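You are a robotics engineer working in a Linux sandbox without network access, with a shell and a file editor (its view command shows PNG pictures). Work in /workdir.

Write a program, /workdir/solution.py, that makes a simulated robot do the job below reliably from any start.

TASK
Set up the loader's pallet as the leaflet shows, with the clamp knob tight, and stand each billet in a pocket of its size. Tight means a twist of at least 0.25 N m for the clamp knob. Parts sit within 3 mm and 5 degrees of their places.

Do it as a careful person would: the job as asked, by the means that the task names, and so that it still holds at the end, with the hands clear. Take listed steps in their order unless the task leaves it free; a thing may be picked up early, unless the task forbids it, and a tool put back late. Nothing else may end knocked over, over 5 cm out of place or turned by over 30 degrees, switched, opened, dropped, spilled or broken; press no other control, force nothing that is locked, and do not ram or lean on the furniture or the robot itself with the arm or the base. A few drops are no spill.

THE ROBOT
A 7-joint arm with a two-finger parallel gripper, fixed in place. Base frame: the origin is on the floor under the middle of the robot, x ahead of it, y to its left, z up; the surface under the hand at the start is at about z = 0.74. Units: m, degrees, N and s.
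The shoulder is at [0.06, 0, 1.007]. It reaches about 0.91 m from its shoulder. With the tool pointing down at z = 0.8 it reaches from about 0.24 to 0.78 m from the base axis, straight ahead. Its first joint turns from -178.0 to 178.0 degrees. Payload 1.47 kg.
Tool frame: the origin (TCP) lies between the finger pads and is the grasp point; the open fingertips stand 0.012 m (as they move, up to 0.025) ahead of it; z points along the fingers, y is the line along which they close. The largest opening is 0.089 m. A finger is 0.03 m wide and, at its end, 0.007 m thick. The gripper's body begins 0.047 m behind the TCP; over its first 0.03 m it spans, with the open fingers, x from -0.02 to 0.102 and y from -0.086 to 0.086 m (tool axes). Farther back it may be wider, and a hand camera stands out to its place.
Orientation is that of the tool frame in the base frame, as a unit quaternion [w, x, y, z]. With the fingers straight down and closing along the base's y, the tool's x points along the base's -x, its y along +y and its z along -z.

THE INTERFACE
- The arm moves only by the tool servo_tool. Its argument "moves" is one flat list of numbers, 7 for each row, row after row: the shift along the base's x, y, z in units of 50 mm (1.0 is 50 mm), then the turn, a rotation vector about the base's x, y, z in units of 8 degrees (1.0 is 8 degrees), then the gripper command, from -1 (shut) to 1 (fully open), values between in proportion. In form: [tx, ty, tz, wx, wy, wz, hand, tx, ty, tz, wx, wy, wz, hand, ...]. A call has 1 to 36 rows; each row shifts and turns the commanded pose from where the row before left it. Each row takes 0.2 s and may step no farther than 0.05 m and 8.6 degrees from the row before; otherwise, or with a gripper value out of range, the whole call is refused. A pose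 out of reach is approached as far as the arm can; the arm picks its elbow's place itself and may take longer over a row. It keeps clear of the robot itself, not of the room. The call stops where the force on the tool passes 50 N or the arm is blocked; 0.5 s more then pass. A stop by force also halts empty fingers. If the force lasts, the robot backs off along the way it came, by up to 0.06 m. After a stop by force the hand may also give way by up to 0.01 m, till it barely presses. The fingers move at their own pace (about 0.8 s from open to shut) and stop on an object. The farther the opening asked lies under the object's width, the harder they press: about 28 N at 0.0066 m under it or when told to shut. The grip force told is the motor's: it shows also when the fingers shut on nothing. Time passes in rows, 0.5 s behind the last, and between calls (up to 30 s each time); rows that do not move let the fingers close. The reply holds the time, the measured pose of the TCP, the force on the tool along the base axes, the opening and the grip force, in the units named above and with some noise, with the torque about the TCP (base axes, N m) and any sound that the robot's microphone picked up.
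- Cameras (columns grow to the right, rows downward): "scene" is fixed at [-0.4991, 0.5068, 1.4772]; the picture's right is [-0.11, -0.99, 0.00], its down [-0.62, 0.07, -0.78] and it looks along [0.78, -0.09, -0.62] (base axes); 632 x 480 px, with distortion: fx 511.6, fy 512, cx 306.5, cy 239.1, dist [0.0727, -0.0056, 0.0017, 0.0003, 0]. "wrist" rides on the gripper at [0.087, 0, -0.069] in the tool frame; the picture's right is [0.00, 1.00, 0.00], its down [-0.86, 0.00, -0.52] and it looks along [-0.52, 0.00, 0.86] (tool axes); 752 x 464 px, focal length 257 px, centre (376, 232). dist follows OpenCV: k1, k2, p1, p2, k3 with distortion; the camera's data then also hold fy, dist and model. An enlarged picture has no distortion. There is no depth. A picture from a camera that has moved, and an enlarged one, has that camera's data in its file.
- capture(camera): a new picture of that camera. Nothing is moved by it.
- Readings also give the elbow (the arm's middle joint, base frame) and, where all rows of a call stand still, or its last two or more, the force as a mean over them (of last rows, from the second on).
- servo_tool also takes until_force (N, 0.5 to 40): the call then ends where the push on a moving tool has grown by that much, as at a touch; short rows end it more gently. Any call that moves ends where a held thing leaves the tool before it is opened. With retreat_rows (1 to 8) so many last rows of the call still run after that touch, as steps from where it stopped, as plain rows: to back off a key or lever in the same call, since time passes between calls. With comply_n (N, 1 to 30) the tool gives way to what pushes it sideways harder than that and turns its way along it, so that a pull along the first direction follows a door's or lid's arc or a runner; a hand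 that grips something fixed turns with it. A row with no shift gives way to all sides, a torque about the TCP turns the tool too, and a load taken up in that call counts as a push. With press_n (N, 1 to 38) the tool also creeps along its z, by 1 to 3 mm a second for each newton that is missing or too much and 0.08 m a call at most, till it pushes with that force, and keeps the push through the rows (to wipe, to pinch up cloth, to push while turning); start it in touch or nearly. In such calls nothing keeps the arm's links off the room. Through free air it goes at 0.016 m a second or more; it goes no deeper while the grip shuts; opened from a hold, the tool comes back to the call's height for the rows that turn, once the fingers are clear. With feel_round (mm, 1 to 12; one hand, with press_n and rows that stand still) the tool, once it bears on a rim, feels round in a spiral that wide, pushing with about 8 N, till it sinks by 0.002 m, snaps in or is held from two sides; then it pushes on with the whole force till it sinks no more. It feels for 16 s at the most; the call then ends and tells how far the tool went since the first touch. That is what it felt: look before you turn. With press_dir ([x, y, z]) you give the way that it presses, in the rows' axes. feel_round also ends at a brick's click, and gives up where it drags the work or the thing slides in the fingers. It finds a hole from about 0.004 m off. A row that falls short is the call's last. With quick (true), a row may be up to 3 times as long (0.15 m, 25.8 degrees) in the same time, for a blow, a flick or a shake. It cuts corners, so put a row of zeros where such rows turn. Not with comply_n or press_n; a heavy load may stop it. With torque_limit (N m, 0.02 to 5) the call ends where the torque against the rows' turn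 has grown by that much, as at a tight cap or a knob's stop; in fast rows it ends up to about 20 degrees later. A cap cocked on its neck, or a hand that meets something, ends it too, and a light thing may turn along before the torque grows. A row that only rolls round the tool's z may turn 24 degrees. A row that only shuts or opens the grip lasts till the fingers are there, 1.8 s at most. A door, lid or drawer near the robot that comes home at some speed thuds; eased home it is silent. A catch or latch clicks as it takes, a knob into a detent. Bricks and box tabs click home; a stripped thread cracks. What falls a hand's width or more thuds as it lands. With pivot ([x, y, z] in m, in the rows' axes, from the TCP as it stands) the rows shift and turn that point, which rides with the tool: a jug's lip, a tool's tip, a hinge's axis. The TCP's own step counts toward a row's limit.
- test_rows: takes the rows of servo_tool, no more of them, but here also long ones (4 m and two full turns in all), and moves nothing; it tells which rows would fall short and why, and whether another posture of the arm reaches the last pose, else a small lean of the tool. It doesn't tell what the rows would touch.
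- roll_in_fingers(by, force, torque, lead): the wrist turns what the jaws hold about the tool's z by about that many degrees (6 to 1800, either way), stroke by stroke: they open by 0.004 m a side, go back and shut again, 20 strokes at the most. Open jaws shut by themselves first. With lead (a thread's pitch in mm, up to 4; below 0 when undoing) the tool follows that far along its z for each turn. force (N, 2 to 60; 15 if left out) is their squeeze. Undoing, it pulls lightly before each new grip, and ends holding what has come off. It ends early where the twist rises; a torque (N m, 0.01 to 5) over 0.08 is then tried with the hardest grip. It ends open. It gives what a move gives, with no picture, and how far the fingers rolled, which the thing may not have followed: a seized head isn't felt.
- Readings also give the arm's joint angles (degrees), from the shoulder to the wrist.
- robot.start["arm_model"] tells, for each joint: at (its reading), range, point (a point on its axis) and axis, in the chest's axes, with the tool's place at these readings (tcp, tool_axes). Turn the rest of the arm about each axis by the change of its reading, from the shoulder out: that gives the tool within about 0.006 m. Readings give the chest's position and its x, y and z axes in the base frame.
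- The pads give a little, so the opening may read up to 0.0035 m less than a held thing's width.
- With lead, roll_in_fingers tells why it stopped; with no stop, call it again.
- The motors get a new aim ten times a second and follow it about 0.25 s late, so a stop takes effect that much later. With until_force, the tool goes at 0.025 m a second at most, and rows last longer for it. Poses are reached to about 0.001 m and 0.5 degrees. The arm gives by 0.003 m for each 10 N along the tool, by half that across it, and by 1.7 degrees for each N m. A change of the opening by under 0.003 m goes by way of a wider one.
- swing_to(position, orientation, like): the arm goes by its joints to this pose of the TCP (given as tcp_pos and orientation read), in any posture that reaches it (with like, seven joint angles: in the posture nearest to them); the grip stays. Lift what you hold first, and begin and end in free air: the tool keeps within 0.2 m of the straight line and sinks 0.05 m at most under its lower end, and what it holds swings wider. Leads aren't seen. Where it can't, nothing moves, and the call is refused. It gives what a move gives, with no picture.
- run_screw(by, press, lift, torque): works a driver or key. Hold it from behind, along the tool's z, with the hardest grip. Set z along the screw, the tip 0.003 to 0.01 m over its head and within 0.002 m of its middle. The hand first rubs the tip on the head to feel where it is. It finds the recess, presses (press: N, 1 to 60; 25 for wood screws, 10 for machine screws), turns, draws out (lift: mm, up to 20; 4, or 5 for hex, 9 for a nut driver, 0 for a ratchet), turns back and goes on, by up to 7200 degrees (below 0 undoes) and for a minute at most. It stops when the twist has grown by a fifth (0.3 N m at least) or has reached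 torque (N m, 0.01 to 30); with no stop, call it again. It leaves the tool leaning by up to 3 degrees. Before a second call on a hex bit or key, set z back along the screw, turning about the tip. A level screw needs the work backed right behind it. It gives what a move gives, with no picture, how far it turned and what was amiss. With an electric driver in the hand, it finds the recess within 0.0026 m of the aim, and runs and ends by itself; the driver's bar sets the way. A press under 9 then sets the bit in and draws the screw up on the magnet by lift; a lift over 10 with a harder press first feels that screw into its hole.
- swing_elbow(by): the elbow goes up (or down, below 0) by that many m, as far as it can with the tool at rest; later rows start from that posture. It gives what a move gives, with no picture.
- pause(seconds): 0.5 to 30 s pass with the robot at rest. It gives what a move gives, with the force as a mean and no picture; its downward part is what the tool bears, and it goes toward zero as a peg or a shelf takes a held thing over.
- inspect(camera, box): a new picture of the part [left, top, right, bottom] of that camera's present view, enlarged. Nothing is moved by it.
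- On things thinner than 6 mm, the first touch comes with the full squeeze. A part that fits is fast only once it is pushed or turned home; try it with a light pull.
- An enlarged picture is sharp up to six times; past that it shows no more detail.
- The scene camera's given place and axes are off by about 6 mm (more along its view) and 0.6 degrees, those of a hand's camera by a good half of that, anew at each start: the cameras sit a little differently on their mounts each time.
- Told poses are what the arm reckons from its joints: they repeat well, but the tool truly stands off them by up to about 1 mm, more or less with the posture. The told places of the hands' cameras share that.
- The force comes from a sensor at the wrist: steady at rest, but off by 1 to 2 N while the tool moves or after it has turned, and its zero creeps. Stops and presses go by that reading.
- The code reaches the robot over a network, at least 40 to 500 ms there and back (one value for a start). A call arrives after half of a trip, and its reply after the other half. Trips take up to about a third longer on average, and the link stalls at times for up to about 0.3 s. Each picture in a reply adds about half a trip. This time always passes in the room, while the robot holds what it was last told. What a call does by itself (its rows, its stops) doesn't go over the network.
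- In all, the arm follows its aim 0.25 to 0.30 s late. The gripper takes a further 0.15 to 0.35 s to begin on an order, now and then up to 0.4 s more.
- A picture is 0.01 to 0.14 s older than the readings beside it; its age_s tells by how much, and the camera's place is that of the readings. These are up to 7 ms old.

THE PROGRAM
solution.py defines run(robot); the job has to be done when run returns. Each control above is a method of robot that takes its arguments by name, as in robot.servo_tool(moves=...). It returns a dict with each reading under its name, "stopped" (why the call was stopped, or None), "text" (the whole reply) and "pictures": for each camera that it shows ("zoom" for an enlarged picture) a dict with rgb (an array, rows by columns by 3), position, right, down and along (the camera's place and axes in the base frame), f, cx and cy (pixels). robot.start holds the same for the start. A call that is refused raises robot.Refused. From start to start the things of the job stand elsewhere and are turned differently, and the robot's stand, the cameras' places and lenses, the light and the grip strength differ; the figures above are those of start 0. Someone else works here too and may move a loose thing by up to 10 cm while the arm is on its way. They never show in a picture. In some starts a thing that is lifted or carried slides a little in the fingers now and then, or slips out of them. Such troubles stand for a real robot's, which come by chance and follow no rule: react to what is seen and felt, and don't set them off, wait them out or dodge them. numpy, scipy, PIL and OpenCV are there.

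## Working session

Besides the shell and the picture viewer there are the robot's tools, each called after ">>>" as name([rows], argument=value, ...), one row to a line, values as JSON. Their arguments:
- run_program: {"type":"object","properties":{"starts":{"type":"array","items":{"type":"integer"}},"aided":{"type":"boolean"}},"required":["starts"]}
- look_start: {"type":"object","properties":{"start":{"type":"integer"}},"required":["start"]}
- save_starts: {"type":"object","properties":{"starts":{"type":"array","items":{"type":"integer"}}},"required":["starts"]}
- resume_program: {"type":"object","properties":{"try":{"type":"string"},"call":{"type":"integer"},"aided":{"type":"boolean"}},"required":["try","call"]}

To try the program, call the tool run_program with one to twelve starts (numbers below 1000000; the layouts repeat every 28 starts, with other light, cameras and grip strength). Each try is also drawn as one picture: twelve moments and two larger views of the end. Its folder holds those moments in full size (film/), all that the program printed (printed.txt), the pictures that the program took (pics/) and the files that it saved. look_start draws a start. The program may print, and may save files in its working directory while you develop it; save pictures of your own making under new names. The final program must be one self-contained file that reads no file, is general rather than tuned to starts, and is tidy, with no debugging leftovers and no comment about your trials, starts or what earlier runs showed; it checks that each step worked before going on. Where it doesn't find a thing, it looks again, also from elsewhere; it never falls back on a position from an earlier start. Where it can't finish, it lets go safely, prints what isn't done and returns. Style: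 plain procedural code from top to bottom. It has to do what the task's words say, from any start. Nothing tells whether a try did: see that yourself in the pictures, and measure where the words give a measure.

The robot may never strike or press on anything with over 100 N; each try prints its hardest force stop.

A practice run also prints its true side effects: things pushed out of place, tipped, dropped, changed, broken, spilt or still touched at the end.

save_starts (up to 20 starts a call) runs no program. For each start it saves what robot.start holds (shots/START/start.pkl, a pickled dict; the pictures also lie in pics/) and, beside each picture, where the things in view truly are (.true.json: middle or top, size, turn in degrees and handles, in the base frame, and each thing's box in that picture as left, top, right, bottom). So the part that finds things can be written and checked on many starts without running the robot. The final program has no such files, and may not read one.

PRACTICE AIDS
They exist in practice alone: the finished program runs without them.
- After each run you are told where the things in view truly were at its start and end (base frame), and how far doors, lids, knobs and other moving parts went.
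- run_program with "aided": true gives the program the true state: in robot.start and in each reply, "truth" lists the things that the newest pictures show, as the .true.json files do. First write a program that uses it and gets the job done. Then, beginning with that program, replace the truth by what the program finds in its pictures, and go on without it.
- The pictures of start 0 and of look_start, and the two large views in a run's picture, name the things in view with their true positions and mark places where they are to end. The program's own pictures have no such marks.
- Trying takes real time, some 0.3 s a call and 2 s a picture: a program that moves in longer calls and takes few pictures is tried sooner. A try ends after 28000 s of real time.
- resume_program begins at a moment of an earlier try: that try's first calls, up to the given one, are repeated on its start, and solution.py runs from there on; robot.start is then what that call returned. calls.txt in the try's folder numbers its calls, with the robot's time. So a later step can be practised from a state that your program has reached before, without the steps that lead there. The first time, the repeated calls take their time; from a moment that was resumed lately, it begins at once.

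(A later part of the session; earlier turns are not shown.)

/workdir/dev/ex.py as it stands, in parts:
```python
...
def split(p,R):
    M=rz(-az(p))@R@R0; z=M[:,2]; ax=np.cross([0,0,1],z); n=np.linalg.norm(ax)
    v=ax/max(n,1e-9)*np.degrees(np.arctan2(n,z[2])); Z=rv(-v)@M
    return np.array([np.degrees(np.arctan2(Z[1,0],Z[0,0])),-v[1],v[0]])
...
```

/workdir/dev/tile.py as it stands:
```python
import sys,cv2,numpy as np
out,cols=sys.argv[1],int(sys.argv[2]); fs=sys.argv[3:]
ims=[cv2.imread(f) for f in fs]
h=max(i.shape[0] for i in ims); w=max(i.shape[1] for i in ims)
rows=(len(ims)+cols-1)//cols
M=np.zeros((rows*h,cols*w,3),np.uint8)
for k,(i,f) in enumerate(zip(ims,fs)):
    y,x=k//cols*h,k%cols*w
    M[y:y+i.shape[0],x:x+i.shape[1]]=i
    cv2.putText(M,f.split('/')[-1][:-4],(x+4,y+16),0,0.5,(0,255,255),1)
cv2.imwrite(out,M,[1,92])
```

```bash
cd /workdir; grep -n "STEP 9 \|DROPPED" runs/027_start4/log.txt | head; awk '/STEP 9 /{f=1} f' runs/027_start4/log.txt | grep -v "pallet\|HOME\|hanging" | sed 's/np.float64//g' | cut -c1-190 | head -70
```

```text
10:[38 80] DROPPED
83:[205 517] DROPPED
129:[317 704] STEP 9 brass go 1 [90.0, 32.8, -57.8, 119.7, -19.2, 18.2, 75.3]
135:[333 737] DROPPED
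138:[341 750] STEP 9 brass go 2 [24.5, 18.2, 22.2, 109.8, -8.5, 53.6, -33.3]
160:[432 939] STEP 9 brass go 3 [68.0, 0.7, -33.2, 136.3, 0.6, 42.8, -38.9]
172:[466 1005] STEP 9 brass go 4 [33.3, 5.4, -1.7, 110.5, 2.8, 49.1, 41.1]
211:[590 1258] STEP 9 brass go 5 [32.8, 5.5, -1.3, 110.5, 3.0, 49.2, 40.8]
223:[623 1322] STEP 9 brass go 6 [30.9, 5.2, 0.8, 110.8, 2.3, 49.1, 41.4]
234:[656 1385] STEP 9 brass go 7 [32.4, 5.4, -0.7, 110.6, 2.3, 49.2, 41.4]
[317 704] STEP 9 brass go 1 [90.0, 32.8, -57.8, 119.7, -19.2, 18.2, 75.3]
[317 704] plans brass 8 3.63 [-137.11    8.79    8.17] 14.00 [ 4.25 -0.   30.54]
[319 709]   elbow [60.0, 21.3, -25.3, 116.2, -53.1, 28.3, 98.0]
[321 713]   seen brass 0.72 [-0.75 -0.22  0.  ]
[324 719]   seen brass 0.71 [-0.13 -0.7   0.  ]
[327 724]   shut 29.50 28.50 [-0.5  0.5  0.2]
[333 737] DROPPED
[333 737] LOST brass 0.00 [0.44 0.36 0.89]
[341 750] examine [-47.77 -34.92  39.1 ] [('brass', 0.73, (0.6)), ('brass', 0.19, (0.0)), ('brass', 0.73, (0.6)), ('brass', 0.15, (1.0)), ('brass', 0.1, (1.0))] []
[341 750] STEP 9 brass go 2 [24.5, 18.2, 22.2, 109.8, -8.5, 53.6, -33.3]
[341 750] plans brass 8 3.42 [-85.18  -1.48 -52.64] 14.00 [-6.    0.   30.67]
[341 750] ASIDE brass [-210.  -150.    22.5] [0. 0. 1.]
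[344 758]   seen brass 0.88 [-0.32 -0.25  0.  ]
[347 764]   seen brass 0.82 [ 0.1  -0.19  0.  ]
[350 769]   shut 29.50 27.90 [-0.3 -0.7  0. ]
[352 772] LOST brass 0.00 [0.42 0.38 0.85]
[366 794] examine [-160. -244.   14.] [('brass', 0.16, (1.0)), ('brass', 0.15, (0.0)), ('brass', 0.15, (0.0)), ('brass', 0.13, (0.0))] ['brass']
[370 803] examine [ -88. -244.   14.] [('brass', 0.2, (0.0)), ('brass', 0.18, (0.0)), ('brass', 0.16, (0.0)), ('brass', 0.13, (0.0))] ['brass']
[374 812] examine [-124. -244.   14.] [('brass', 0.16, (0.0)), ('brass', 0.14, (0.0)), ('brass', 0.14, (0.0)), ('brass', 0.13, (0.0))] ['brass']
[374 812] parts brass0.79 brass0.79 brass0.73 missing ['brass']
[396 852] examine [-84.  -28.   53.6] [('brass', 0.2, (0.0)), ('brass', 0.18, (0.0)), ('brass', 0.15, (0.0)), ('brass', 0.14, (0.0)), ('brass', 0.09, (1.0)), ('brass', 0.08, (1.0))] ['brass'
[400 864] examine [ 676. -104.   14.] [('brass', 0.16, (0.0)), ('brass', 0.15, (0.0)), ('brass', 0.14, (0.0)), ('brass', 0.12, (1.0))] ['brass']
[404 872] examine [ 636. -208.   14.] [('brass', 0.2, (0.0)), ('brass', 0.19, (0.0)), ('brass', 0.13, (0.0)), ('brass', 0.12, (0.0))] ['brass']
[408 881] examine [656. -32.  14.] [('brass', 0.23, (0.0)), ('brass', 0.21, (0.0)), ('brass', 0.15, (0.0)), ('brass', 0.14, (0.0))] ['brass']
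[412 891] examine [644.  16.  14.] [('brass', 0.18, (0.0)), ('brass', 0.15, (0.0)), ('brass', 0.14, (1.0)), ('brass', 0.14, (0.0))] ['brass']
[416 901] examine [-44.  -28.   53.6] [('brass', 0.18, (1.0)), ('brass', 0.17, (0.0)), ('brass', 0.17, (0.0)), ('brass', 0.17, (0.0)), ('brass', 0.13, (1.0))] ['brass']
[420 912] examine [696. -36.  14.] [('brass', 0.17, (0.0)), ('brass', 0.15, (0.0)), ('brass', 0.12, (1.0)), ('brass', 0.11, (1.0))] ['brass']
[424 920] examine [640. -92.  14.] [('brass', 0.17, (0.0)), ('brass', 0.15, (0.0)), ('brass', 0.14, (1.0)), ('brass', 0.11, (0.0))] ['brass']
[428 930] examine [-60.  -60.   53.6] [('brass', 0.22, (0.0)), ('brass', 0.18, (1.0)), ('brass', 0.18, (0.0)), ('brass', 0.17, (0.0)), ('brass', 0.12, (1.0))] ['brass']
[432 939] examine [  24. -152.   14.] [('brass', 0.23, (0.0)), ('brass', 0.23, (0.0)), ('brass', 0.19, (0.0)), ('brass', 0.1, (1.0))] ['brass']
[432 939] parts brass0.79 brass0.79 brass0.73 missing ['brass']
[432 939] STEP 9 brass go 3 [68.0, 0.7, -33.2, 136.3, 0.6, 42.8, -38.9]
[432 939] plans brass 8 2.08 [ 1.36 -0.    0.  ] 14.00 [ 0.    0.   28.67]
[436 946]   seen brass 0.87 [-0.31  0.09  0.  ]
[439 953]   seen brass 0.74 [0.46 0.14 0.  ]
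[442 958]   shut 30.00 27.60 [0.3 0.1 0. ]
[446 968]   MOVE SHORT [1.81 3.52 7.7 ] [ 0.85 -0.41  0.03] [ 1.21 -0.14 -0.  ] 0.45 [73.7, 18.7, -32.1, 113.9, 13.3, 50.2, -10.5] None
[447 970]   MOVE SHORT [-1.9 -3.4 -7.6] [-0.85  0.27 -0.  ] [1.1  0.74 0.32] 0.47 [74.3, 15.2, -32.7, 111.9, 9.8, 55.5, -8.2] None
[451 979]   in hand 0.63 [-3.5   0.41  1.84] [ 0.   -5.25 -0.  ]
[455 986]   lowered gently [ 0.45 -0.44 -0.55] [-0.1  0.1 -1.5] [ 0.04 -0.08  0.  ]
[466 1005] STEP 9 brass go 4 [33.3, 5.4, -1.7, 110.5, 2.8, 49.1, 41.1]
[466 1005] plans brass 8 2.08 [ 2.13 -0.    0.  ] 14.00 [ 0.    0.   28.67]
[470 1012]   seen brass 0.86 [ 1.07 -0.33  0.  ]
[473 1018]   seen brass 0.81 [0.08 0.13 0.  ]
[476 1024]   shut 29.50 28.00 [ 0.3  0.3 -0.4]
[482 1035]   MOVE SHORT [ 1.8   0.76 17.6 ] [ 0.41 -0.28  0.  ] [-13.5    0.08  -0.02] 0.45 [38.1, 16.6, 5.9, 114.8, -2.2, 48.0, 15.0] stopped in row 2: the force on the tool changed by as m
[483 1035]   in hand 0.81 [-1.96  0.11  0.23] [ -0.   -10.41  -0.  ]
[484 1038]   MOVE SHORT [ 6.08  4.73 11.19] [ 1.12 -0.97 -0.19] [-13.59  10.2   -2.47] 0.40 [39.7, 12.8, 4.6, 126.2, -7.1, 29.4, 19.8] None
[487 1042]   lowered gently [-1.7  -1.9  21.79] [-0.2 -0.1 -2.3] [-0.01 -0.04 -0.01]
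[488 1046]   lowered harder [ 4.3   0.9  14.29] [ 1.2  1.3 -1.4] [-0.02  0.03  0.  ]
[490 1047]   in hand 0.27 [ -0.63  -1.33 -16.37] [ 0.   21.18 -0.  ]
[495 1057]   in hand 0.38 [-14.     0.62 -17.5 ] [ 0.   26.75 -0.  ]
[496 1060]   MOVE SHORT [0.58 0.94 5.93] [-0.16  0.01 -0.01] [ -3.84 -16.22   1.09] 0.57 [53.6, 46.5, 14.1, 79.9, -9.5, 71.2, 9.1] None
[497 1061]   MOVE SHORT [1.38 2.44 4.53] [ 0.28 -0.29 -0.05] [ -3.85 -16.22   1.09] 0.57 [53.6, 46.6, 14.1, 80.0, -9.6, 70.7, 9.2] None
[498 1062]   MOVE SHORT [1.58 3.24 3.53] [ 0.65 -0.48 -0.11] [ -3.85 -16.22   1.09] 0.57 [53.5, 46.4, 14.1, 80.6, -9.6, 69.7, 9.3] None
[499 1064]   lowered gently [1.65 3.26 6.73] [ 0.1 -0.1 -2.3] [-0.02  0.03  0.  ]
[501 1066]   in hand 0.29 [-2.59 -0.19 -1.86] [-0.   -4.77  0.  ]
[502 1066]   in hand 0.30 [-3.21 -0.21 -1.46] [-0.   -5.21 -0.  ]
[502 1066] LOST brass 29.30 [0.31 0.51 0.78]
[516 1088] examine [-652.   24.   14.] [('brass', 0.12, (0.0)), ('brass', 0.12, (1.0)), ('brass', 0.11, (0.0)), ('brass', 0.11, (0.0))] ['brass']
[520 1098] examine [-268.   24.   14.] [('brass', 0.55, (0.0)), ('brass', 0.16, (0.0)), ('brass', 0.14, (0.0)), ('brass', 0.12, (1.0))] ['brass']
[524 1107] examine [-628.   52.   14.] [('brass', 0.14, (0.0)), ('brass', 0.12, (0.0)), ('brass', 0.12, (0.0)), ('brass', 0.12, (0.0))] ['brass']
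[524 1107] parts brass0.79 brass0.73 brass0.55 missing ['brass']
[546 1150] examine [ 688. -116.   14.] [('brass', 0.14, (0.0)), ('brass', 0.14, (0.0)), ('brass', 0.13, (0.0)), ('brass', 0.13, (0.0))] ['brass']
[550 1159] examine [676. -28.  14.] [('brass', 0.18, (0.0)), ('brass', 0.16, (0.0)), ('brass', 0.14, (0.0)), ('brass', 0.11, (0.0))] ['brass']
[554 1168] examine [640. -28.  14.] [('brass', 0.16, (0.0)), ('brass', 0.16, (0.0)), ('brass', 0.14, (1.0)), ('brass', 0.14, (1.0))] ['brass']
[558 1177] examine [ 640. -208.   14.] [('brass', 0.16, (0.0)), ('brass', 0.11, (0.0)), ('brass', 0.1, (0.0))] ['brass']
[562 1187] examine [-48.  -56.   53.6] [('brass', 0.22, (0.0)), ('brass', 0.21, (0.0)), ('brass', 0.19, (0.0)), ('brass', 0.18, (0.0)), ('brass', 0.12, (1.0))] ['brass']
[566 1198] examine [656.  12.  14.] [('brass', 0.18, (0.0)), ('brass', 0.16, (0.0)), ('brass', 0.15, (0.0)), ('brass', 0.15, (0.0))] ['brass']
[570 1208] examine [ -48. -240.   14.] [('brass', 0.24, (0.0)), ('brass', 0.23, (0.0)), ('brass', 0.23, (0.0)), ('brass', 0.23, (0.0))] ['brass']
```

```bash
cd /workdir; awk '/STEP 9 /{f=1} f' runs/027_start8/log.txt | grep -v "pallet\|HOME\|hanging" | sed 's/np.float64//g' | cut -c1-190 | head -70; grep -n "force" runs/027_start8/log.txt | cut -c1-220 | head
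```

```text
[313 610] STEP 9 brass go 1 [35.8, 28.0, 15.7, 95.5, -8.9, 57.7, -50.3]
[313 610] plans brass 8 2.07 [ 4.58 -0.    0.  ] 14.00 [ 0.    0.   28.67]
[317 615]   seen brass 0.90 [-0.07  0.04  0.  ]
[320 620]   seen brass 0.85 [-0.03 -0.43  0.  ]
[323 624]   shut 30.00 25.40 [0.  0.  0.2]
[329 632] DROPPED
[329 632] LOST brass 0.00 [0.29 0.49 0.89]
[337 644] examine [-47.  -35.6  39.1] [('brass', 0.18, (0.0)), ('brass', 0.17, (0.0)), ('brass', 0.16, (1.0)), ('brass', 0.14, (1.0)), ('brass', 0.11, (1.0))] ['brass']
[347 658] examine [ -20. -272.   14.] [('brass', 0.19, (0.0)), ('brass', 0.17, (0.0)), ('brass', 0.15, (0.0)), ('brass', 0.13, (1.0))] ['brass']
[351 666] examine [ -88. -104.   14.] [('brass', 0.23, (0.0)), ('brass', 0.18, (0.0)), ('brass', 0.14, (0.0)), ('brass', 0.12, (1.0))] ['brass']
[355 675] examine [-48.  -32.   53.6] [('brass', 0.17, (0.0)), ('brass', 0.16, (0.0)), ('brass', 0.16, (0.0)), ('brass', 0.16, (0.0)), ('brass', 0.12, (1.0))] ['brass']
[355 675] parts brass0.79 brass0.75 brass0.73 missing ['brass']
[377 710] examine [-64.  -24.   53.6] [('brass', 0.2, (0.0)), ('brass', 0.17, (1.0)), ('brass', 0.17, (0.0)), ('brass', 0.14, (0.0)), ('brass', 0.12, (1.0)), ('brass', 0.08, (1.0))] ['brass'
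[381 718] examine [-20.  -28.   53.6] [('brass', 0.17, (0.0)), ('brass', 0.16, (0.0)), ('brass', 0.13, (1.0)), ('brass', 0.13, (1.0)), ('brass', 0.13, (1.0))] ['brass']
[385 726] examine [-176. -236.   14.] [('brass', 0.16, (0.0)), ('brass', 0.12, (0.0)), ('brass', 0.11, (0.0)), ('brass', 0.1, (0.0))] ['brass']
[389 734] examine [ -80. -100.   14.] [('brass', 0.24, (0.0)), ('brass', 0.18, (0.0)), ('brass', 0.17, (0.0)), ('brass', 0.11, (0.0))] ['brass']
[393 742] examine [-268. -248.   14.] [('brass', 0.14, (0.0)), ('brass', 0.13, (0.0)), ('brass', 0.09, (0.0)), ('brass', 0.09, (0.0))] ['brass']
[394 745]   elbow [66.0, 21.5, 36.3, 113.2, -16.4, 50.4, -27.3]
[398 752] examine [-44.  -56.   53.6] [('brass', 0.21, (0.0)), ('brass', 0.18, (0.0)), ('brass', 0.18, (1.0)), ('brass', 0.17, (0.0)), ('brass', 0.12, (1.0))] ['brass']
[402 760] examine [-548. -176.   14.] [] ['brass']
[406 771] examine [644.   0.  14.] [('brass', 0.15, (0.0)), ('brass', 0.14, (0.0)), ('brass', 0.14, (0.0)), ('brass', 0.14, (1.0))] ['brass']
[410 780] examine [  20. -280.   14.] [('brass', 0.24, (0.0)), ('brass', 0.24, (0.0)), ('brass', 0.23, (0.0)), ('brass', 0.2, (0.0))] ['brass']
[414 792] examine [700.  -8.  14.] [('brass', 0.19, (0.0)), ('brass', 0.18, (0.0)), ('brass', 0.14, (1.0)), ('brass', 0.12, (0.0))] ['brass']
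[414 792] parts brass0.79 brass0.75 brass0.73 missing ['brass']
[414 792] STEP 9 brass go 2 [-2.2, 51.4, 3.8, 66.0, -4.5, 42.9, -36.9]
[414 792] plans brass 16 3.17 [23.21 -0.    0.  ] 14.00 [ 0.    0.   28.67]
[417 799]   seen brass 0.90 [ 0.1  -0.31  0.  ]
[420 804]   seen brass 0.81 [-0.05 -0.47  0.  ]
[423 808]   shut 30.00 24.80 [0.1 0.  0.2]
[427 815]   MOVE SHORT [0.85 1.5  4.5 ] [ 0.48 -0.59 -0.06] [ 9.56 -0.23 -0.04] 0.49 [46.1, 23.0, 21.4, 106.3, -10.9, 52.2, -2.0] None
[428 817]   MOVE SHORT [-0.3 -1.5 -4.8] [-0.53  0.32 -0.  ] [ 9.52  0.45 -0.37] 0.50 [45.5, 20.2, 22.2, 103.7, -9.2, 58.0, -3.2] None
[432 825]   in hand 0.78 [ 0.82  0.08 -0.33] [ 0.    2.55 -0.  ]
[436 831]   lowered gently [ 0.46  0.54 -0.25] [-0.1 -0.1 -1.9] [0.   0.03 0.01]
[439 835] STEP 9 brass go 3 [29.1, 36.4, 9.5, 80.8, -6.4, 65.8, -5.3]
[439 835] plans brass 8 2.07 [-4.41 -0.    0.  ] 14.00 [ 0.    0.   28.67]
[442 839]   seen brass 0.92 [0.81 1.02 0.  ]
[445 844]   seen brass 0.83 [ 0.05 -0.18  0.  ]
[448 847]   shut 29.70 25.10 [-0.6  0.4  0. ]
[454 855]   MOVE SHORT [ 0.32 -0.16 18.3 ] [ 0.13 -0.39  0.  ] [ 9.93 -0.34 -0.06] 0.48 [43.7, 23.7, 24.0, 106.5, -12.3, 52.3, -1.6] stopped in row 2: the force on the tool changed by as muc
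[455 855]   in hand 0.64 [ 1.99 -0.13 -1.5 ] [ 0.    5.25 -0.  ]
[456 857]   MOVE SHORT [-0.73  0.78 10.28] [0.07 0.25 0.2 ] [ 9.94 -5.51 -0.97] 0.51 [45.7, 29.2, 23.2, 99.7, -13.5, 59.5, -1.0] None
[459 861]   lowered gently [-0.23 -0.52 24.78] [-0.6 -1.5  0.2] [-0.02  0.   -0.02]
[459 881]   ! servo_tool ['stopped in row 6: it sank and bears again, or is held from two sides; the commanded pose is now the measured one']
[460 881]   felt [ -5.93 -18.52   6.68]
[462 883]   in hand 0.27 [ 9.4   0.35 -2.53] [-0.   -2.57 -0.  ]
[467 892]   in hand 0.52 [-14.    -0.16 -17.5 ] [ 0.  31.5 -0. ]
[471 897]   lowered gently [-0.01 -0.53  4.72] [-0.2  0.8 -0.3] [ 0.05 -0.04  0.02]
[482 913] STEP 9 brass go 4 [51.8, 7.8, 0.6, 107.5, 2.1, 49.9, 42.0]
[482 913] plans brass 8 2.07 [ 3.77 -0.    0.  ] 14.00 [ 0.    0.   28.67]
[485 920]   seen brass 0.87 [-0.37  2.82  0.  ]
[488 925]   seen brass 0.88 [ 0.52 -0.2   0.  ]
[491 929]   shut 29.10 25.30 [-0.1  0.1  0.2]
[497 936]   MOVE SHORT [ 0.16 -0.05 18.6 ] [ 0.07 -0.14 -0.  ] [9.94 0.24 0.04] 0.48 [58.1, 21.9, 7.7, 107.0, -3.8, 50.9, -7.3] stopped in row 2: the force on the tool changed by as much as 
[498 936]   in hand 0.62 [ 1.23  0.07 -0.68] [-0.    5.25  0.  ]
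[499 938]   MOVE SHORT [ 1.79  3.94 13.29] [ 0.49 -0.74 -0.39] [ 9.9  -4.93 -0.86] 0.50 [59.4, 27.1, 7.2, 100.0, -5.4, 57.5, -5.6] None
[502 942]   lowered gently [ 0.58 -0.06 27.39] [-0.3 -1.1  0.6] [ 0.02 -0.08  0.  ]
[504 960]   felt [ 3.48 -3.56 26.19]
[506 962]   in hand 0.58 [ -9.25  -0.93 -17.28] [ 0.   22.89 -0.  ]
[507 964]   MOVE SHORT [ 5.01  3.5  17.88] [ 1.08 -1.31 -0.01] [  9.63 -27.5   -4.66] 0.61 [63.5, 52.7, 6.2, 59.7, -8.7, 94.3, -4.7] None
[507 965]   ! servo_tool ['stops so far: 1, the hardest at 50 N', 'stopped in row 3: the force on the tool passed its limit at 50 N (the readings are from after the stop); the commanded pose
[508 965]   MOVE SHORT [ 7.91  3.6  13.28] [ 0.3  -1.38 -0.38] [  9.61 -27.51  -4.66] 0.61 [63.5, 54.1, 6.1, 58.1, -8.8, 95.1, -4.6] stopped in row 3: the force on the tool passed its limit 
[508 966]   ! servo_tool ['stops so far: 1, the hardest at 50 N']
[509 966]   MOVE SHORT [ 6.61  2.5  12.58] [ 1.09 -1.05 -0.32] [  9.61 -27.51  -4.66] 0.61 [63.1, 52.9, 6.4, 60.3, -8.6, 93.5, -4.8] None
[509 968]   ! servo_tool ['stops so far: 1, the hardest at 50 N']
[510 968]   lowered gently [ 6.54  2.72 39.58] [-0.2 -0.4  0.5] [ 0.01 -0.03  0.  ]
[510 985]   ! servo_tool ['stops so far: 1, the hardest at 50 N']
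[511 986]   ! servo_tool ['stops so far: 1, the hardest at 50 N']
[512 986]   felt [ 8.64  1.22 40.28]
[512 987]   ! servo_tool ['stops so far: 1, the hardest at 50 N']
[513 987]   MOVE SHORT [7.58 0.65 8.28] [ 0.68 -1.03 -0.45] [ 11.56 -27.33  -5.59] 0.61 [63.1, 52.8, 7.0, 60.5, -10.0, 93.8, -6.0] stopped in row 2: the force on the tool changed by as much 
165:[454 855]   MOVE SHORT [ 0.32 -0.16 18.3 ] [ 0.13 -0.39  0.  ] [ 9.93 -0.34 -0.06] 0.48 [43.7, 23.7, 24.0, 106.5, -12.3, 52.3, -1.6] stopped in row 2: the force on the tool changed by as much as was asked; the comman
184:[497 936]   MOVE SHORT [ 0.16 -0.05 18.6 ] [ 0.07 -0.14 -0.  ] [9.94 0.24 0.04] 0.48 [58.1, 21.9, 7.7, 107.0, -3.8, 50.9, -7.3] stopped in row 2: the force on the tool changed by as much as was asked; the commanded p
192:[507 965]   ! servo_tool ['stops so far: 1, the hardest at 50 N', 'stopped in row 3: the force on the tool passed its limit at 50 N (the readings are from after the stop); the commanded pose is now the measured one']
193:[508 965]   MOVE SHORT [ 7.91  3.6  13.28] [ 0.3  -1.38 -0.38] [  9.61 -27.51  -4.66] 0.61 [63.5, 54.1, 6.1, 58.1, -8.8, 95.1, -4.6] stopped in row 3: the force on the tool passed its limit at 50 N (the readings are 
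203:[513 987]   MOVE SHORT [7.58 0.65 8.28] [ 0.68 -1.03 -0.45] [ 11.56 -27.33  -5.59] 0.61 [63.1, 52.8, 7.0, 60.5, -10.0, 93.8, -6.0] stopped in row 2: the force on the tool changed by as much as was asked; the commande
303:[626 1209]   MOVE SHORT [ 0.28  0.25 17.4 ] [ 0.08 -0.4  -0.16] [9.75 0.11 0.02] 0.48 [57.6, 22.1, 8.5, 107.0, -4.6, 50.9, -6.3] stopped in row 2: the force on the tool changed by as much as was asked; the commanded 
321:[637 1238]   ! servo_tool ['stops so far: 2, the hardest at 55 N', 'stopped in row 2: the force on the tool passed its limit at 55 N (the readings are from after the stop); the commanded pose is now the measured one'
322:[638 1238]   MOVE SHORT [ 7.32  4.49 11.64] [ 0.99 -1.2  -0.11] [  9.22 -25.54  -4.14] 0.61 [62.4, 50.7, 7.3, 64.2, -9.1, 89.9, -4.1] stopped in row 2: the force on the tool passed its limit at 55 N (the readings are
330:[642 1260]   MOVE SHORT [8.26 4.23 7.44] [ 1.2  -1.12 -0.01] [ 10.24 -25.46  -4.6 ] 0.61 [62.0, 50.2, 8.0, 64.8, -9.8, 89.6, -4.8] stopped in row 2: the force on the tool changed by as much as was asked; the commande
466:[788 1548]   MOVE SHORT [ 1.09 -1.05 16.9 ] [-0.12 -0.04 -0.16] [9.49 0.2  0.03] 0.48 [56.0, 22.4, 10.0, 106.8, -4.9, 51.2, -6.2] stopped in row 2: the force on the tool changed by as much as was asked; the commanded
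```

```bash
cd /workdir; python - <<'EOF'
import glob,re
for run,lo,hi in (('027_start8',330,338),('027_start4',334,342),('027_start4',343,356),('027_start4',393,397)):
    calls=[l.split() for l in open(f'runs/{run}/calls.txt')]
    pics=sorted(glob.glob(f'runs/{run}/pics/*.png'),key=lambda f:int(re.findall(r'/(\d+)_',f)[0]))
    pics=[p for p in pics if '/000_' not in p]
    shots=[c[0] for c in calls if c[-1] in('capture','inspect')]
    print(len(pics),len(shots))
    print([(s,p.split('/')[-1]) for s,p in zip(shots,pics) if lo<=int(s)<=hi])
EOF
```

```text
610 610
[('335', '590_zoom.png'), ('337', '1466_zoom.png')]
389 389
[('339', '1150_wrist.png'), ('341', '1076_zoom.png')]
389 389
[('344', '182_wrist.png'), ('347', '1179_zoom.png')]
389 389
[('394', '1051_zoom.png'), ('396', '434_wrist.png')]
```

```bash
cd /workdir; cat > dev/pics.py <<'EOF'
# pics.py run lo hi : picture files of those calls
import glob,re,sys
def pics(run,lo,hi):
    calls=[l.split() for l in open(f'/workdir/runs/{run}/calls.txt')]
    fs=sorted((f for f in glob.glob(f'/workdir/runs/{run}/pics/*.png') if '/000_' not in f),key=lambda f:int(f.split('/')[-1].split('_')[0]))
    shots=[int(c[0]) for c in calls if c[-1] in('capture','inspect')]
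    return [f for s,f in zip(shots,fs) if lo<=s<=hi]
if __name__=='__main__': print(*pics(sys.argv[1],int(sys.argv[2]),int(sys.argv[3])))
EOF
python dev/tile.py view/a.jpg 2 $(python dev/pics.py 027_start8 330 338) $(python dev/pics.py 027_start4 334 350) $(python dev/pics.py 027_start4 393 397)
```

```text
(no output)
```

View /workdir/view/a.jpg

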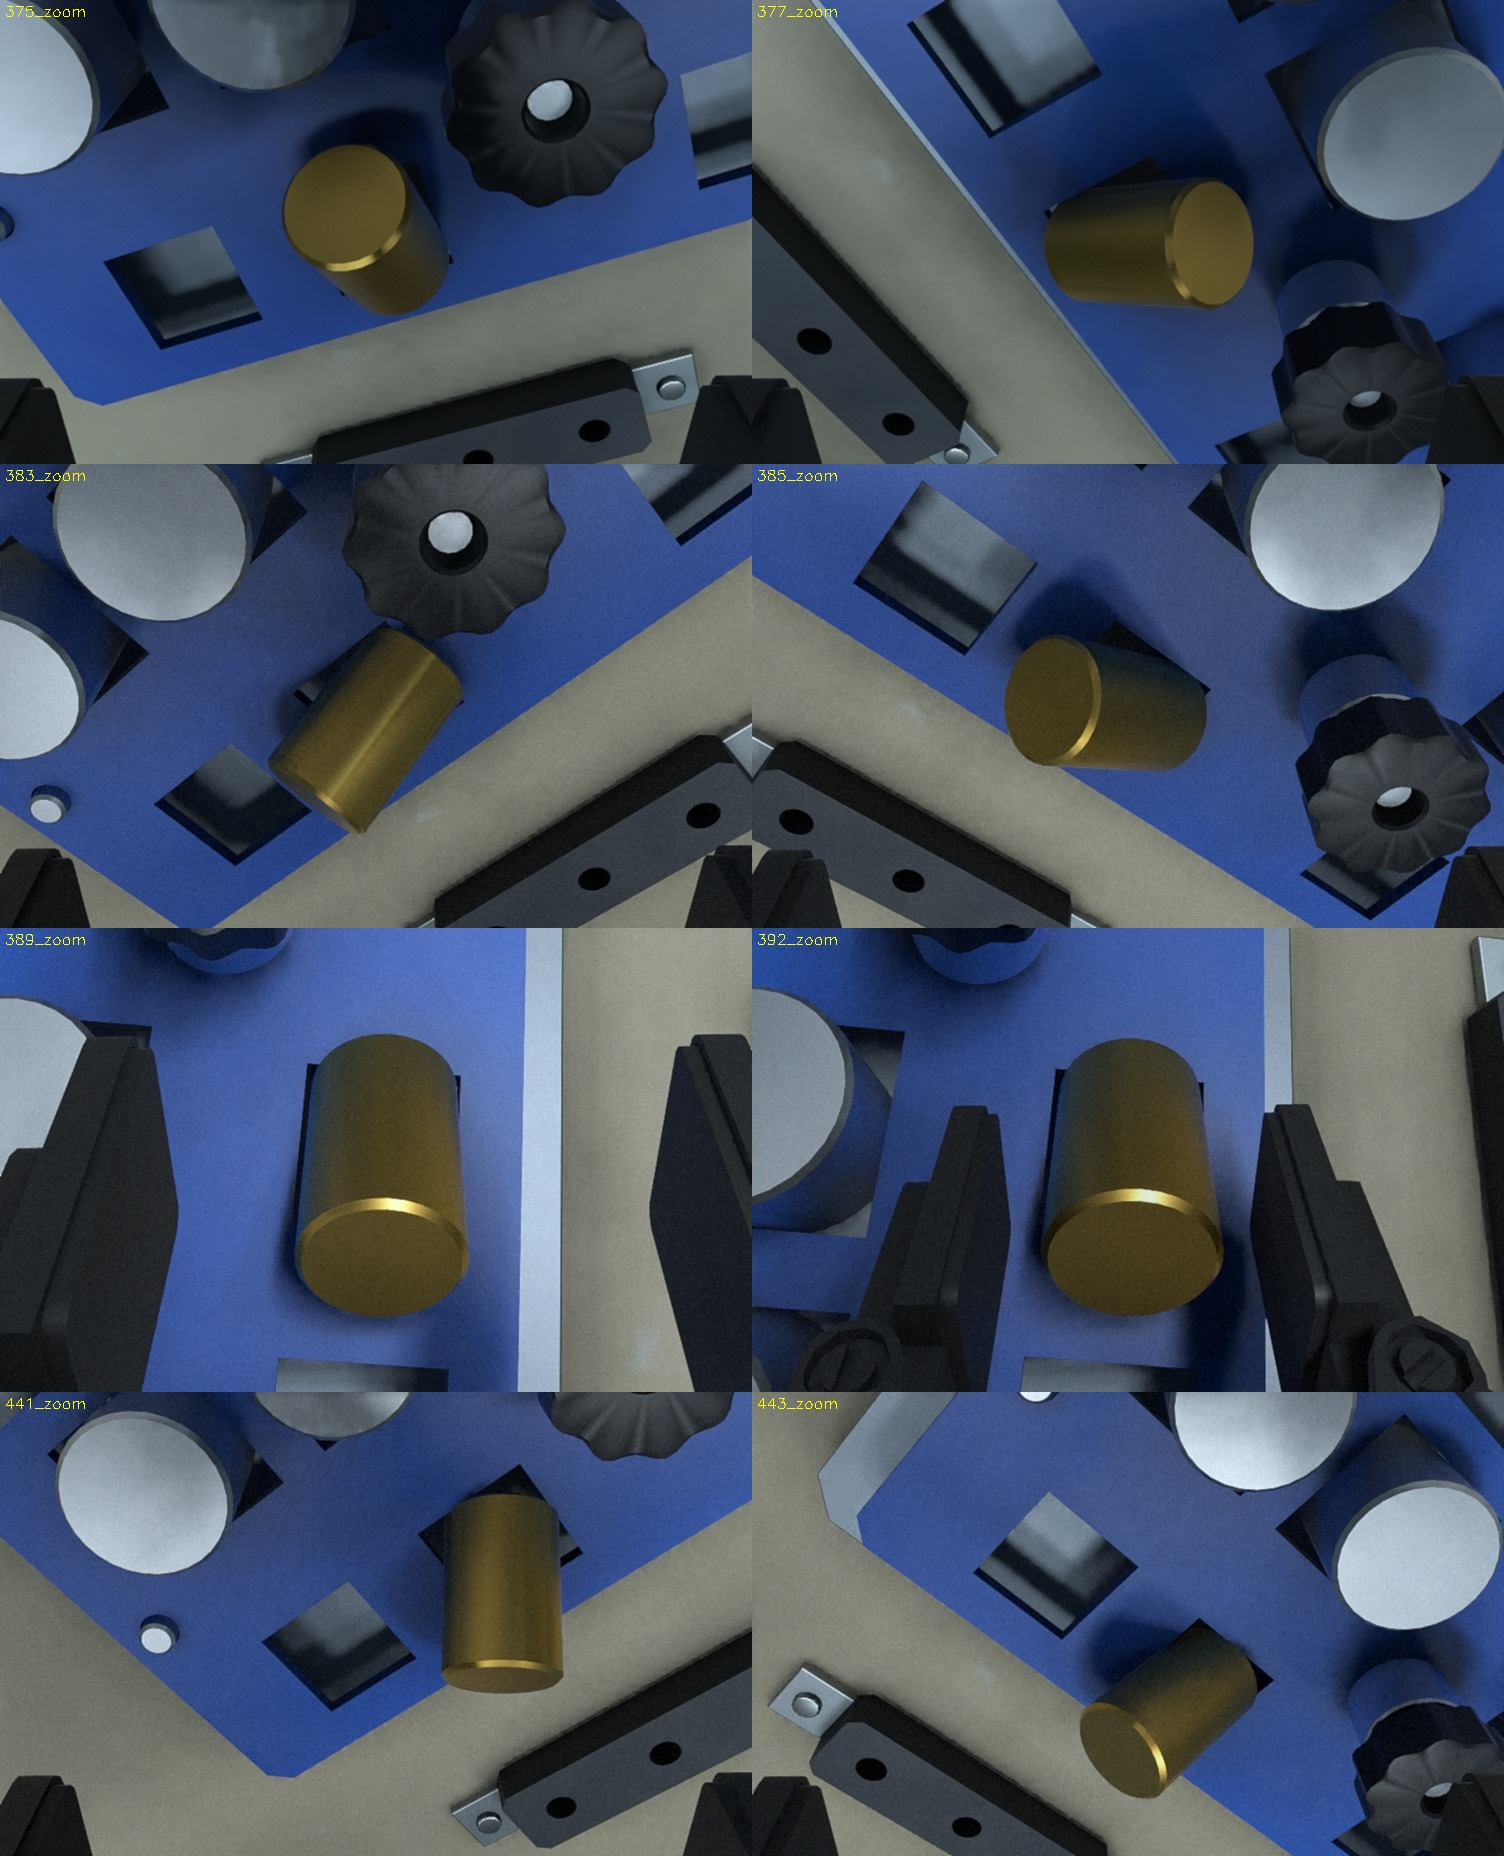

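```bash
cd /workdir; grep -n "^\[35[0-3] " runs/027_start4/log.txt | cut -c1-250; sed -n 345,356p runs/027_start4/calls.txt; ls runs/027_start4 | head -20; grep -c . runs/027_start4/log.txt; grep -h "ASIDE\|LOST\|left the tool" runs/027_start{2,11}/log.txt | cut -c1-150;  grep -h "left the tool" runs/027_start{4,8}/log.txt | cut -c1-150
```

```text
143:[350 769]   shut 29.50 27.90 [-0.3 -0.7  0. ]
144:[352 772] LOST brass 0.00 [0.42 0.38 0.85]
345 760.3 s servo_tool
346 764.1 s servo_tool
347 764.4 s inspect
348 766.0 s servo_tool
349 767.2 s servo_tool
350 769.4 s servo_tool
351 770.9 s servo_tool
352 772.3 s servo_tool
353 773.9 s servo_tool
354 775.2 s servo_tool
355 777.0 s servo_tool
356 778.9 s servo_tool
calls.txt
film
film.png
log.txt
pics
printed.txt
solution.py
state100.pkl
state1019.pkl
state1051.pkl
state1141.pkl
state1194.pkl
state1224.pkl
state124.pkl
state152.pkl
state189.pkl
state215.pkl
state23.pkl
state240.pkl
state265.pkl
425
[40 87] LOST post 0.00 [0.27 0.55 0.88]
[204 582] LOST steel 0.00 [0.4  0.49 0.89]
[296 763] ASIDE steel [-210.  -150.    22.5] [0. 0. 1.]
[360 903] LOST brass 0.00 [0.33 0.46 0.89]
[368 918] ASIDE brass [-210.  -150.    22.5] [0. 0. 1.]
[39 74] LOST post 0.00 [0.27 0.47 0.88]
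[199 477] LOST steel 0.00 [0.4  0.42 0.89]
[287 619] ASIDE steel [-240.   -90.    22.5] [0. 0. 1.]
[287 619] ASIDE steel [-240.   60.   20.] [-0.87 -0.5   0.  ]
[310 680] ASIDE steel [-240.   -90.    22.5] [0. 0. 1.]
[370 778] LOST brass 0.00 [0.32 0.39 0.89]
[428 885] ASIDE brass [-210.  -150.    22.5] [0. 0. 1.]
[865 1811]   ! servo_tool ['heard: thud', 'stopped in row 18: the held thing left the tool; the commanded pose is now the measured one', 'heard: thud'
[866 1811]   MOVE SHORT [-0.68 -0.33 -0.1 ] [ 0.16  0.04 -0.11] [-1.49 11.94 -0.31] 0.51 [20.2, 28.3, -4.0, 100.4, 2.8, 39.4, -0.2] stopped in row 18:
```

```bash
cd /workdir; awk '/^\[5[7-9][0-9] /{f=1} f' runs/027_start4/log.txt | grep  "STEP\|ASIDE\|parts\|seen\|LOST\|plans brass 0\|UNREACH" | sed 's/np.float64//g' | cut -c1-150 | head -60
```

```text
[582 1241] parts brass0.79 brass0.73 brass0.55 missing ['brass']
[590 1258] STEP 9 brass go 5 [32.8, 5.5, -1.3, 110.5, 3.0, 49.2, 40.8]
[593 1265]   seen brass 0.86 [0.18 0.14 0.  ]
[596 1271]   seen brass 0.78 [ 0.2 -0.3  0. ]
[623 1322] STEP 9 brass go 6 [30.9, 5.2, 0.8, 110.8, 2.3, 49.1, 41.4]
[626 1329]   seen brass 0.86 [1.06 0.32 0.  ]
[629 1334]   seen brass 0.78 [ 0.47 -0.06  0.  ]
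[656 1385] STEP 9 brass go 7 [32.4, 5.4, -0.7, 110.6, 2.3, 49.2, 41.4]
[659 1392]   seen brass 0.84 [ 0.89 -0.61  0.  ]
[662 1398]   seen brass 0.76 [0.09 0.04 0.  ]
[689 1449] STEP 9 brass go 8 [32.9, 5.6, -1.3, 110.1, 2.6, 49.7, 41.4]
[692 1455]   seen brass 0.83 [-0.39  0.44  0.  ]
[695 1461]   seen brass 0.78 [ 0.05 -0.25  0.  ]
[722 1512] STEP 9 brass go 9 [32.4, 5.3, -0.5, 110.6, 2.2, 49.1, 41.7]
[725 1518]   seen brass 0.88 [ 0.14 -0.03  0.  ]
[728 1525]   seen brass 0.80 [0.17 0.01 0.  ]
[759 1582] LOST brass 29.30 [0.25 0.41 0.78]
[783 1628] parts brass0.73 brass0.55 missing ['brass']
[842 1759] parts brass0.73 brass0.55 brass0.70 missing ['brass']
[850 1776] STEP 9 brass go 10 [31.9, 5.8, -0.2, 110.0, 2.6, 49.5, 41.5]
[853 1783]   seen brass 0.90 [-0.09 -0.44  0.  ]
[856 1789]   seen brass 0.81 [0.2  0.08 0.  ]
[866 1811] LOST brass 0.00 [0.66 0.18 0.86]
[888 1852] parts brass0.55 brass0.70 missing ['brass']
[946 1978] parts brass0.55 brass0.70 brass0.66 missing ['brass']
[946 1978] STEP 10 brass go 1 [-10.0, 66.8, 1.6, 55.0, -4.2, 13.9, -36.3]
[946 1978] ASIDE brass [-240.  -120.    22.5] [0. 0. 1.]
[950 1985]   seen brass 0.73 [-0.09 -0.73  0.  ]
[953 1992]   seen brass 0.69 [ 0.17 -0.29  0.  ]
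[969 2020] STEP 10 brass go 2 [102.7, 46.7, -48.0, 82.7, 23.0, 95.7, -23.7]
[974 2025]   seen brass 0.87 [ 0.65 -0.49  0.  ]
[977 2032]   seen brass 0.81 [-0.09 -0.    0.  ]
[997 2065] STEP 11 brass go 1 [62.0, 21.0, -30.2, 107.7, 12.6, 54.5, -57.2]
[997 2065] ASIDE brass [-270.  -120.    22.5] [0. 0. 1.]
[1000 2071]   seen brass 0.71 [ 0.58 -1.1   0.  ]
[1003 2078]   seen brass 0.70 [-0.3   0.16  0.  ]
[1019 2104] STEP 11 brass go 2 [93.4, 45.2, -31.9, 76.3, 15.6, 97.4, -14.4]
[1023 2109]   seen brass 0.87 [0.1  0.78 0.  ]
[1026 2115]   seen brass 0.78 [0.07 0.17 0.  ]
[1051 2160] STEP 12 brass go 1 [84.6, 18.0, -37.3, 113.6, 13.3, 52.1, -4.0]
[1051 2160] ASIDE brass [ 210.  -150.    22.5] [0. 0. 1.]
[1054 2165]   seen brass 0.74 [ 0.27 -0.06  0.  ]
[1057 2170]   seen brass 0.64 [ 2.58 -0.01  0.  ]
[1083 2218] parts brass0.66 missing ['brass']
[1141 2351] parts brass0.66 missing ['brass']
[1141 2351] STEP 12 brass go 2 [-16.6, 58.7, 3.5, 63.0, -7.4, 22.6, -34.5]
[1141 2351] ASIDE brass [ 210.  -150.    22.5] [0. 0. 1.]
[1144 2357]   seen brass 0.72 [0.72 0.12 0.  ]
[1147 2362]   seen brass 0.60 [ 2.53 -0.05  0.  ]
[1172 2407] parts brass0.70 missing ['brass']
[1194 2449] parts brass0.70 brass0.69 missing []
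[1194 2449] STEP 12 brass go 3 [21.3, 16.4, 26.2, 110.1, -8.9, 55.3, -32.5]
[1194 2449] ASIDE brass [-210.  -150.    22.5] [0. 0. 1.]
[1197 2456]   seen brass 0.81 [ 0.55 -0.1   0.  ]
[1200 2462]   seen brass 0.80 [ 0.17 -0.2   0.  ]
[1224 2503] STEP 12 brass go 4 [33.0, 5.5, -1.3, 110.4, 2.6, 49.2, 41.4]
[1227 2509]   seen brass 0.89 [0.18 1.5  0.  ]
[1230 2515]   seen brass 0.80 [-0.09  0.45  0.  ]
```

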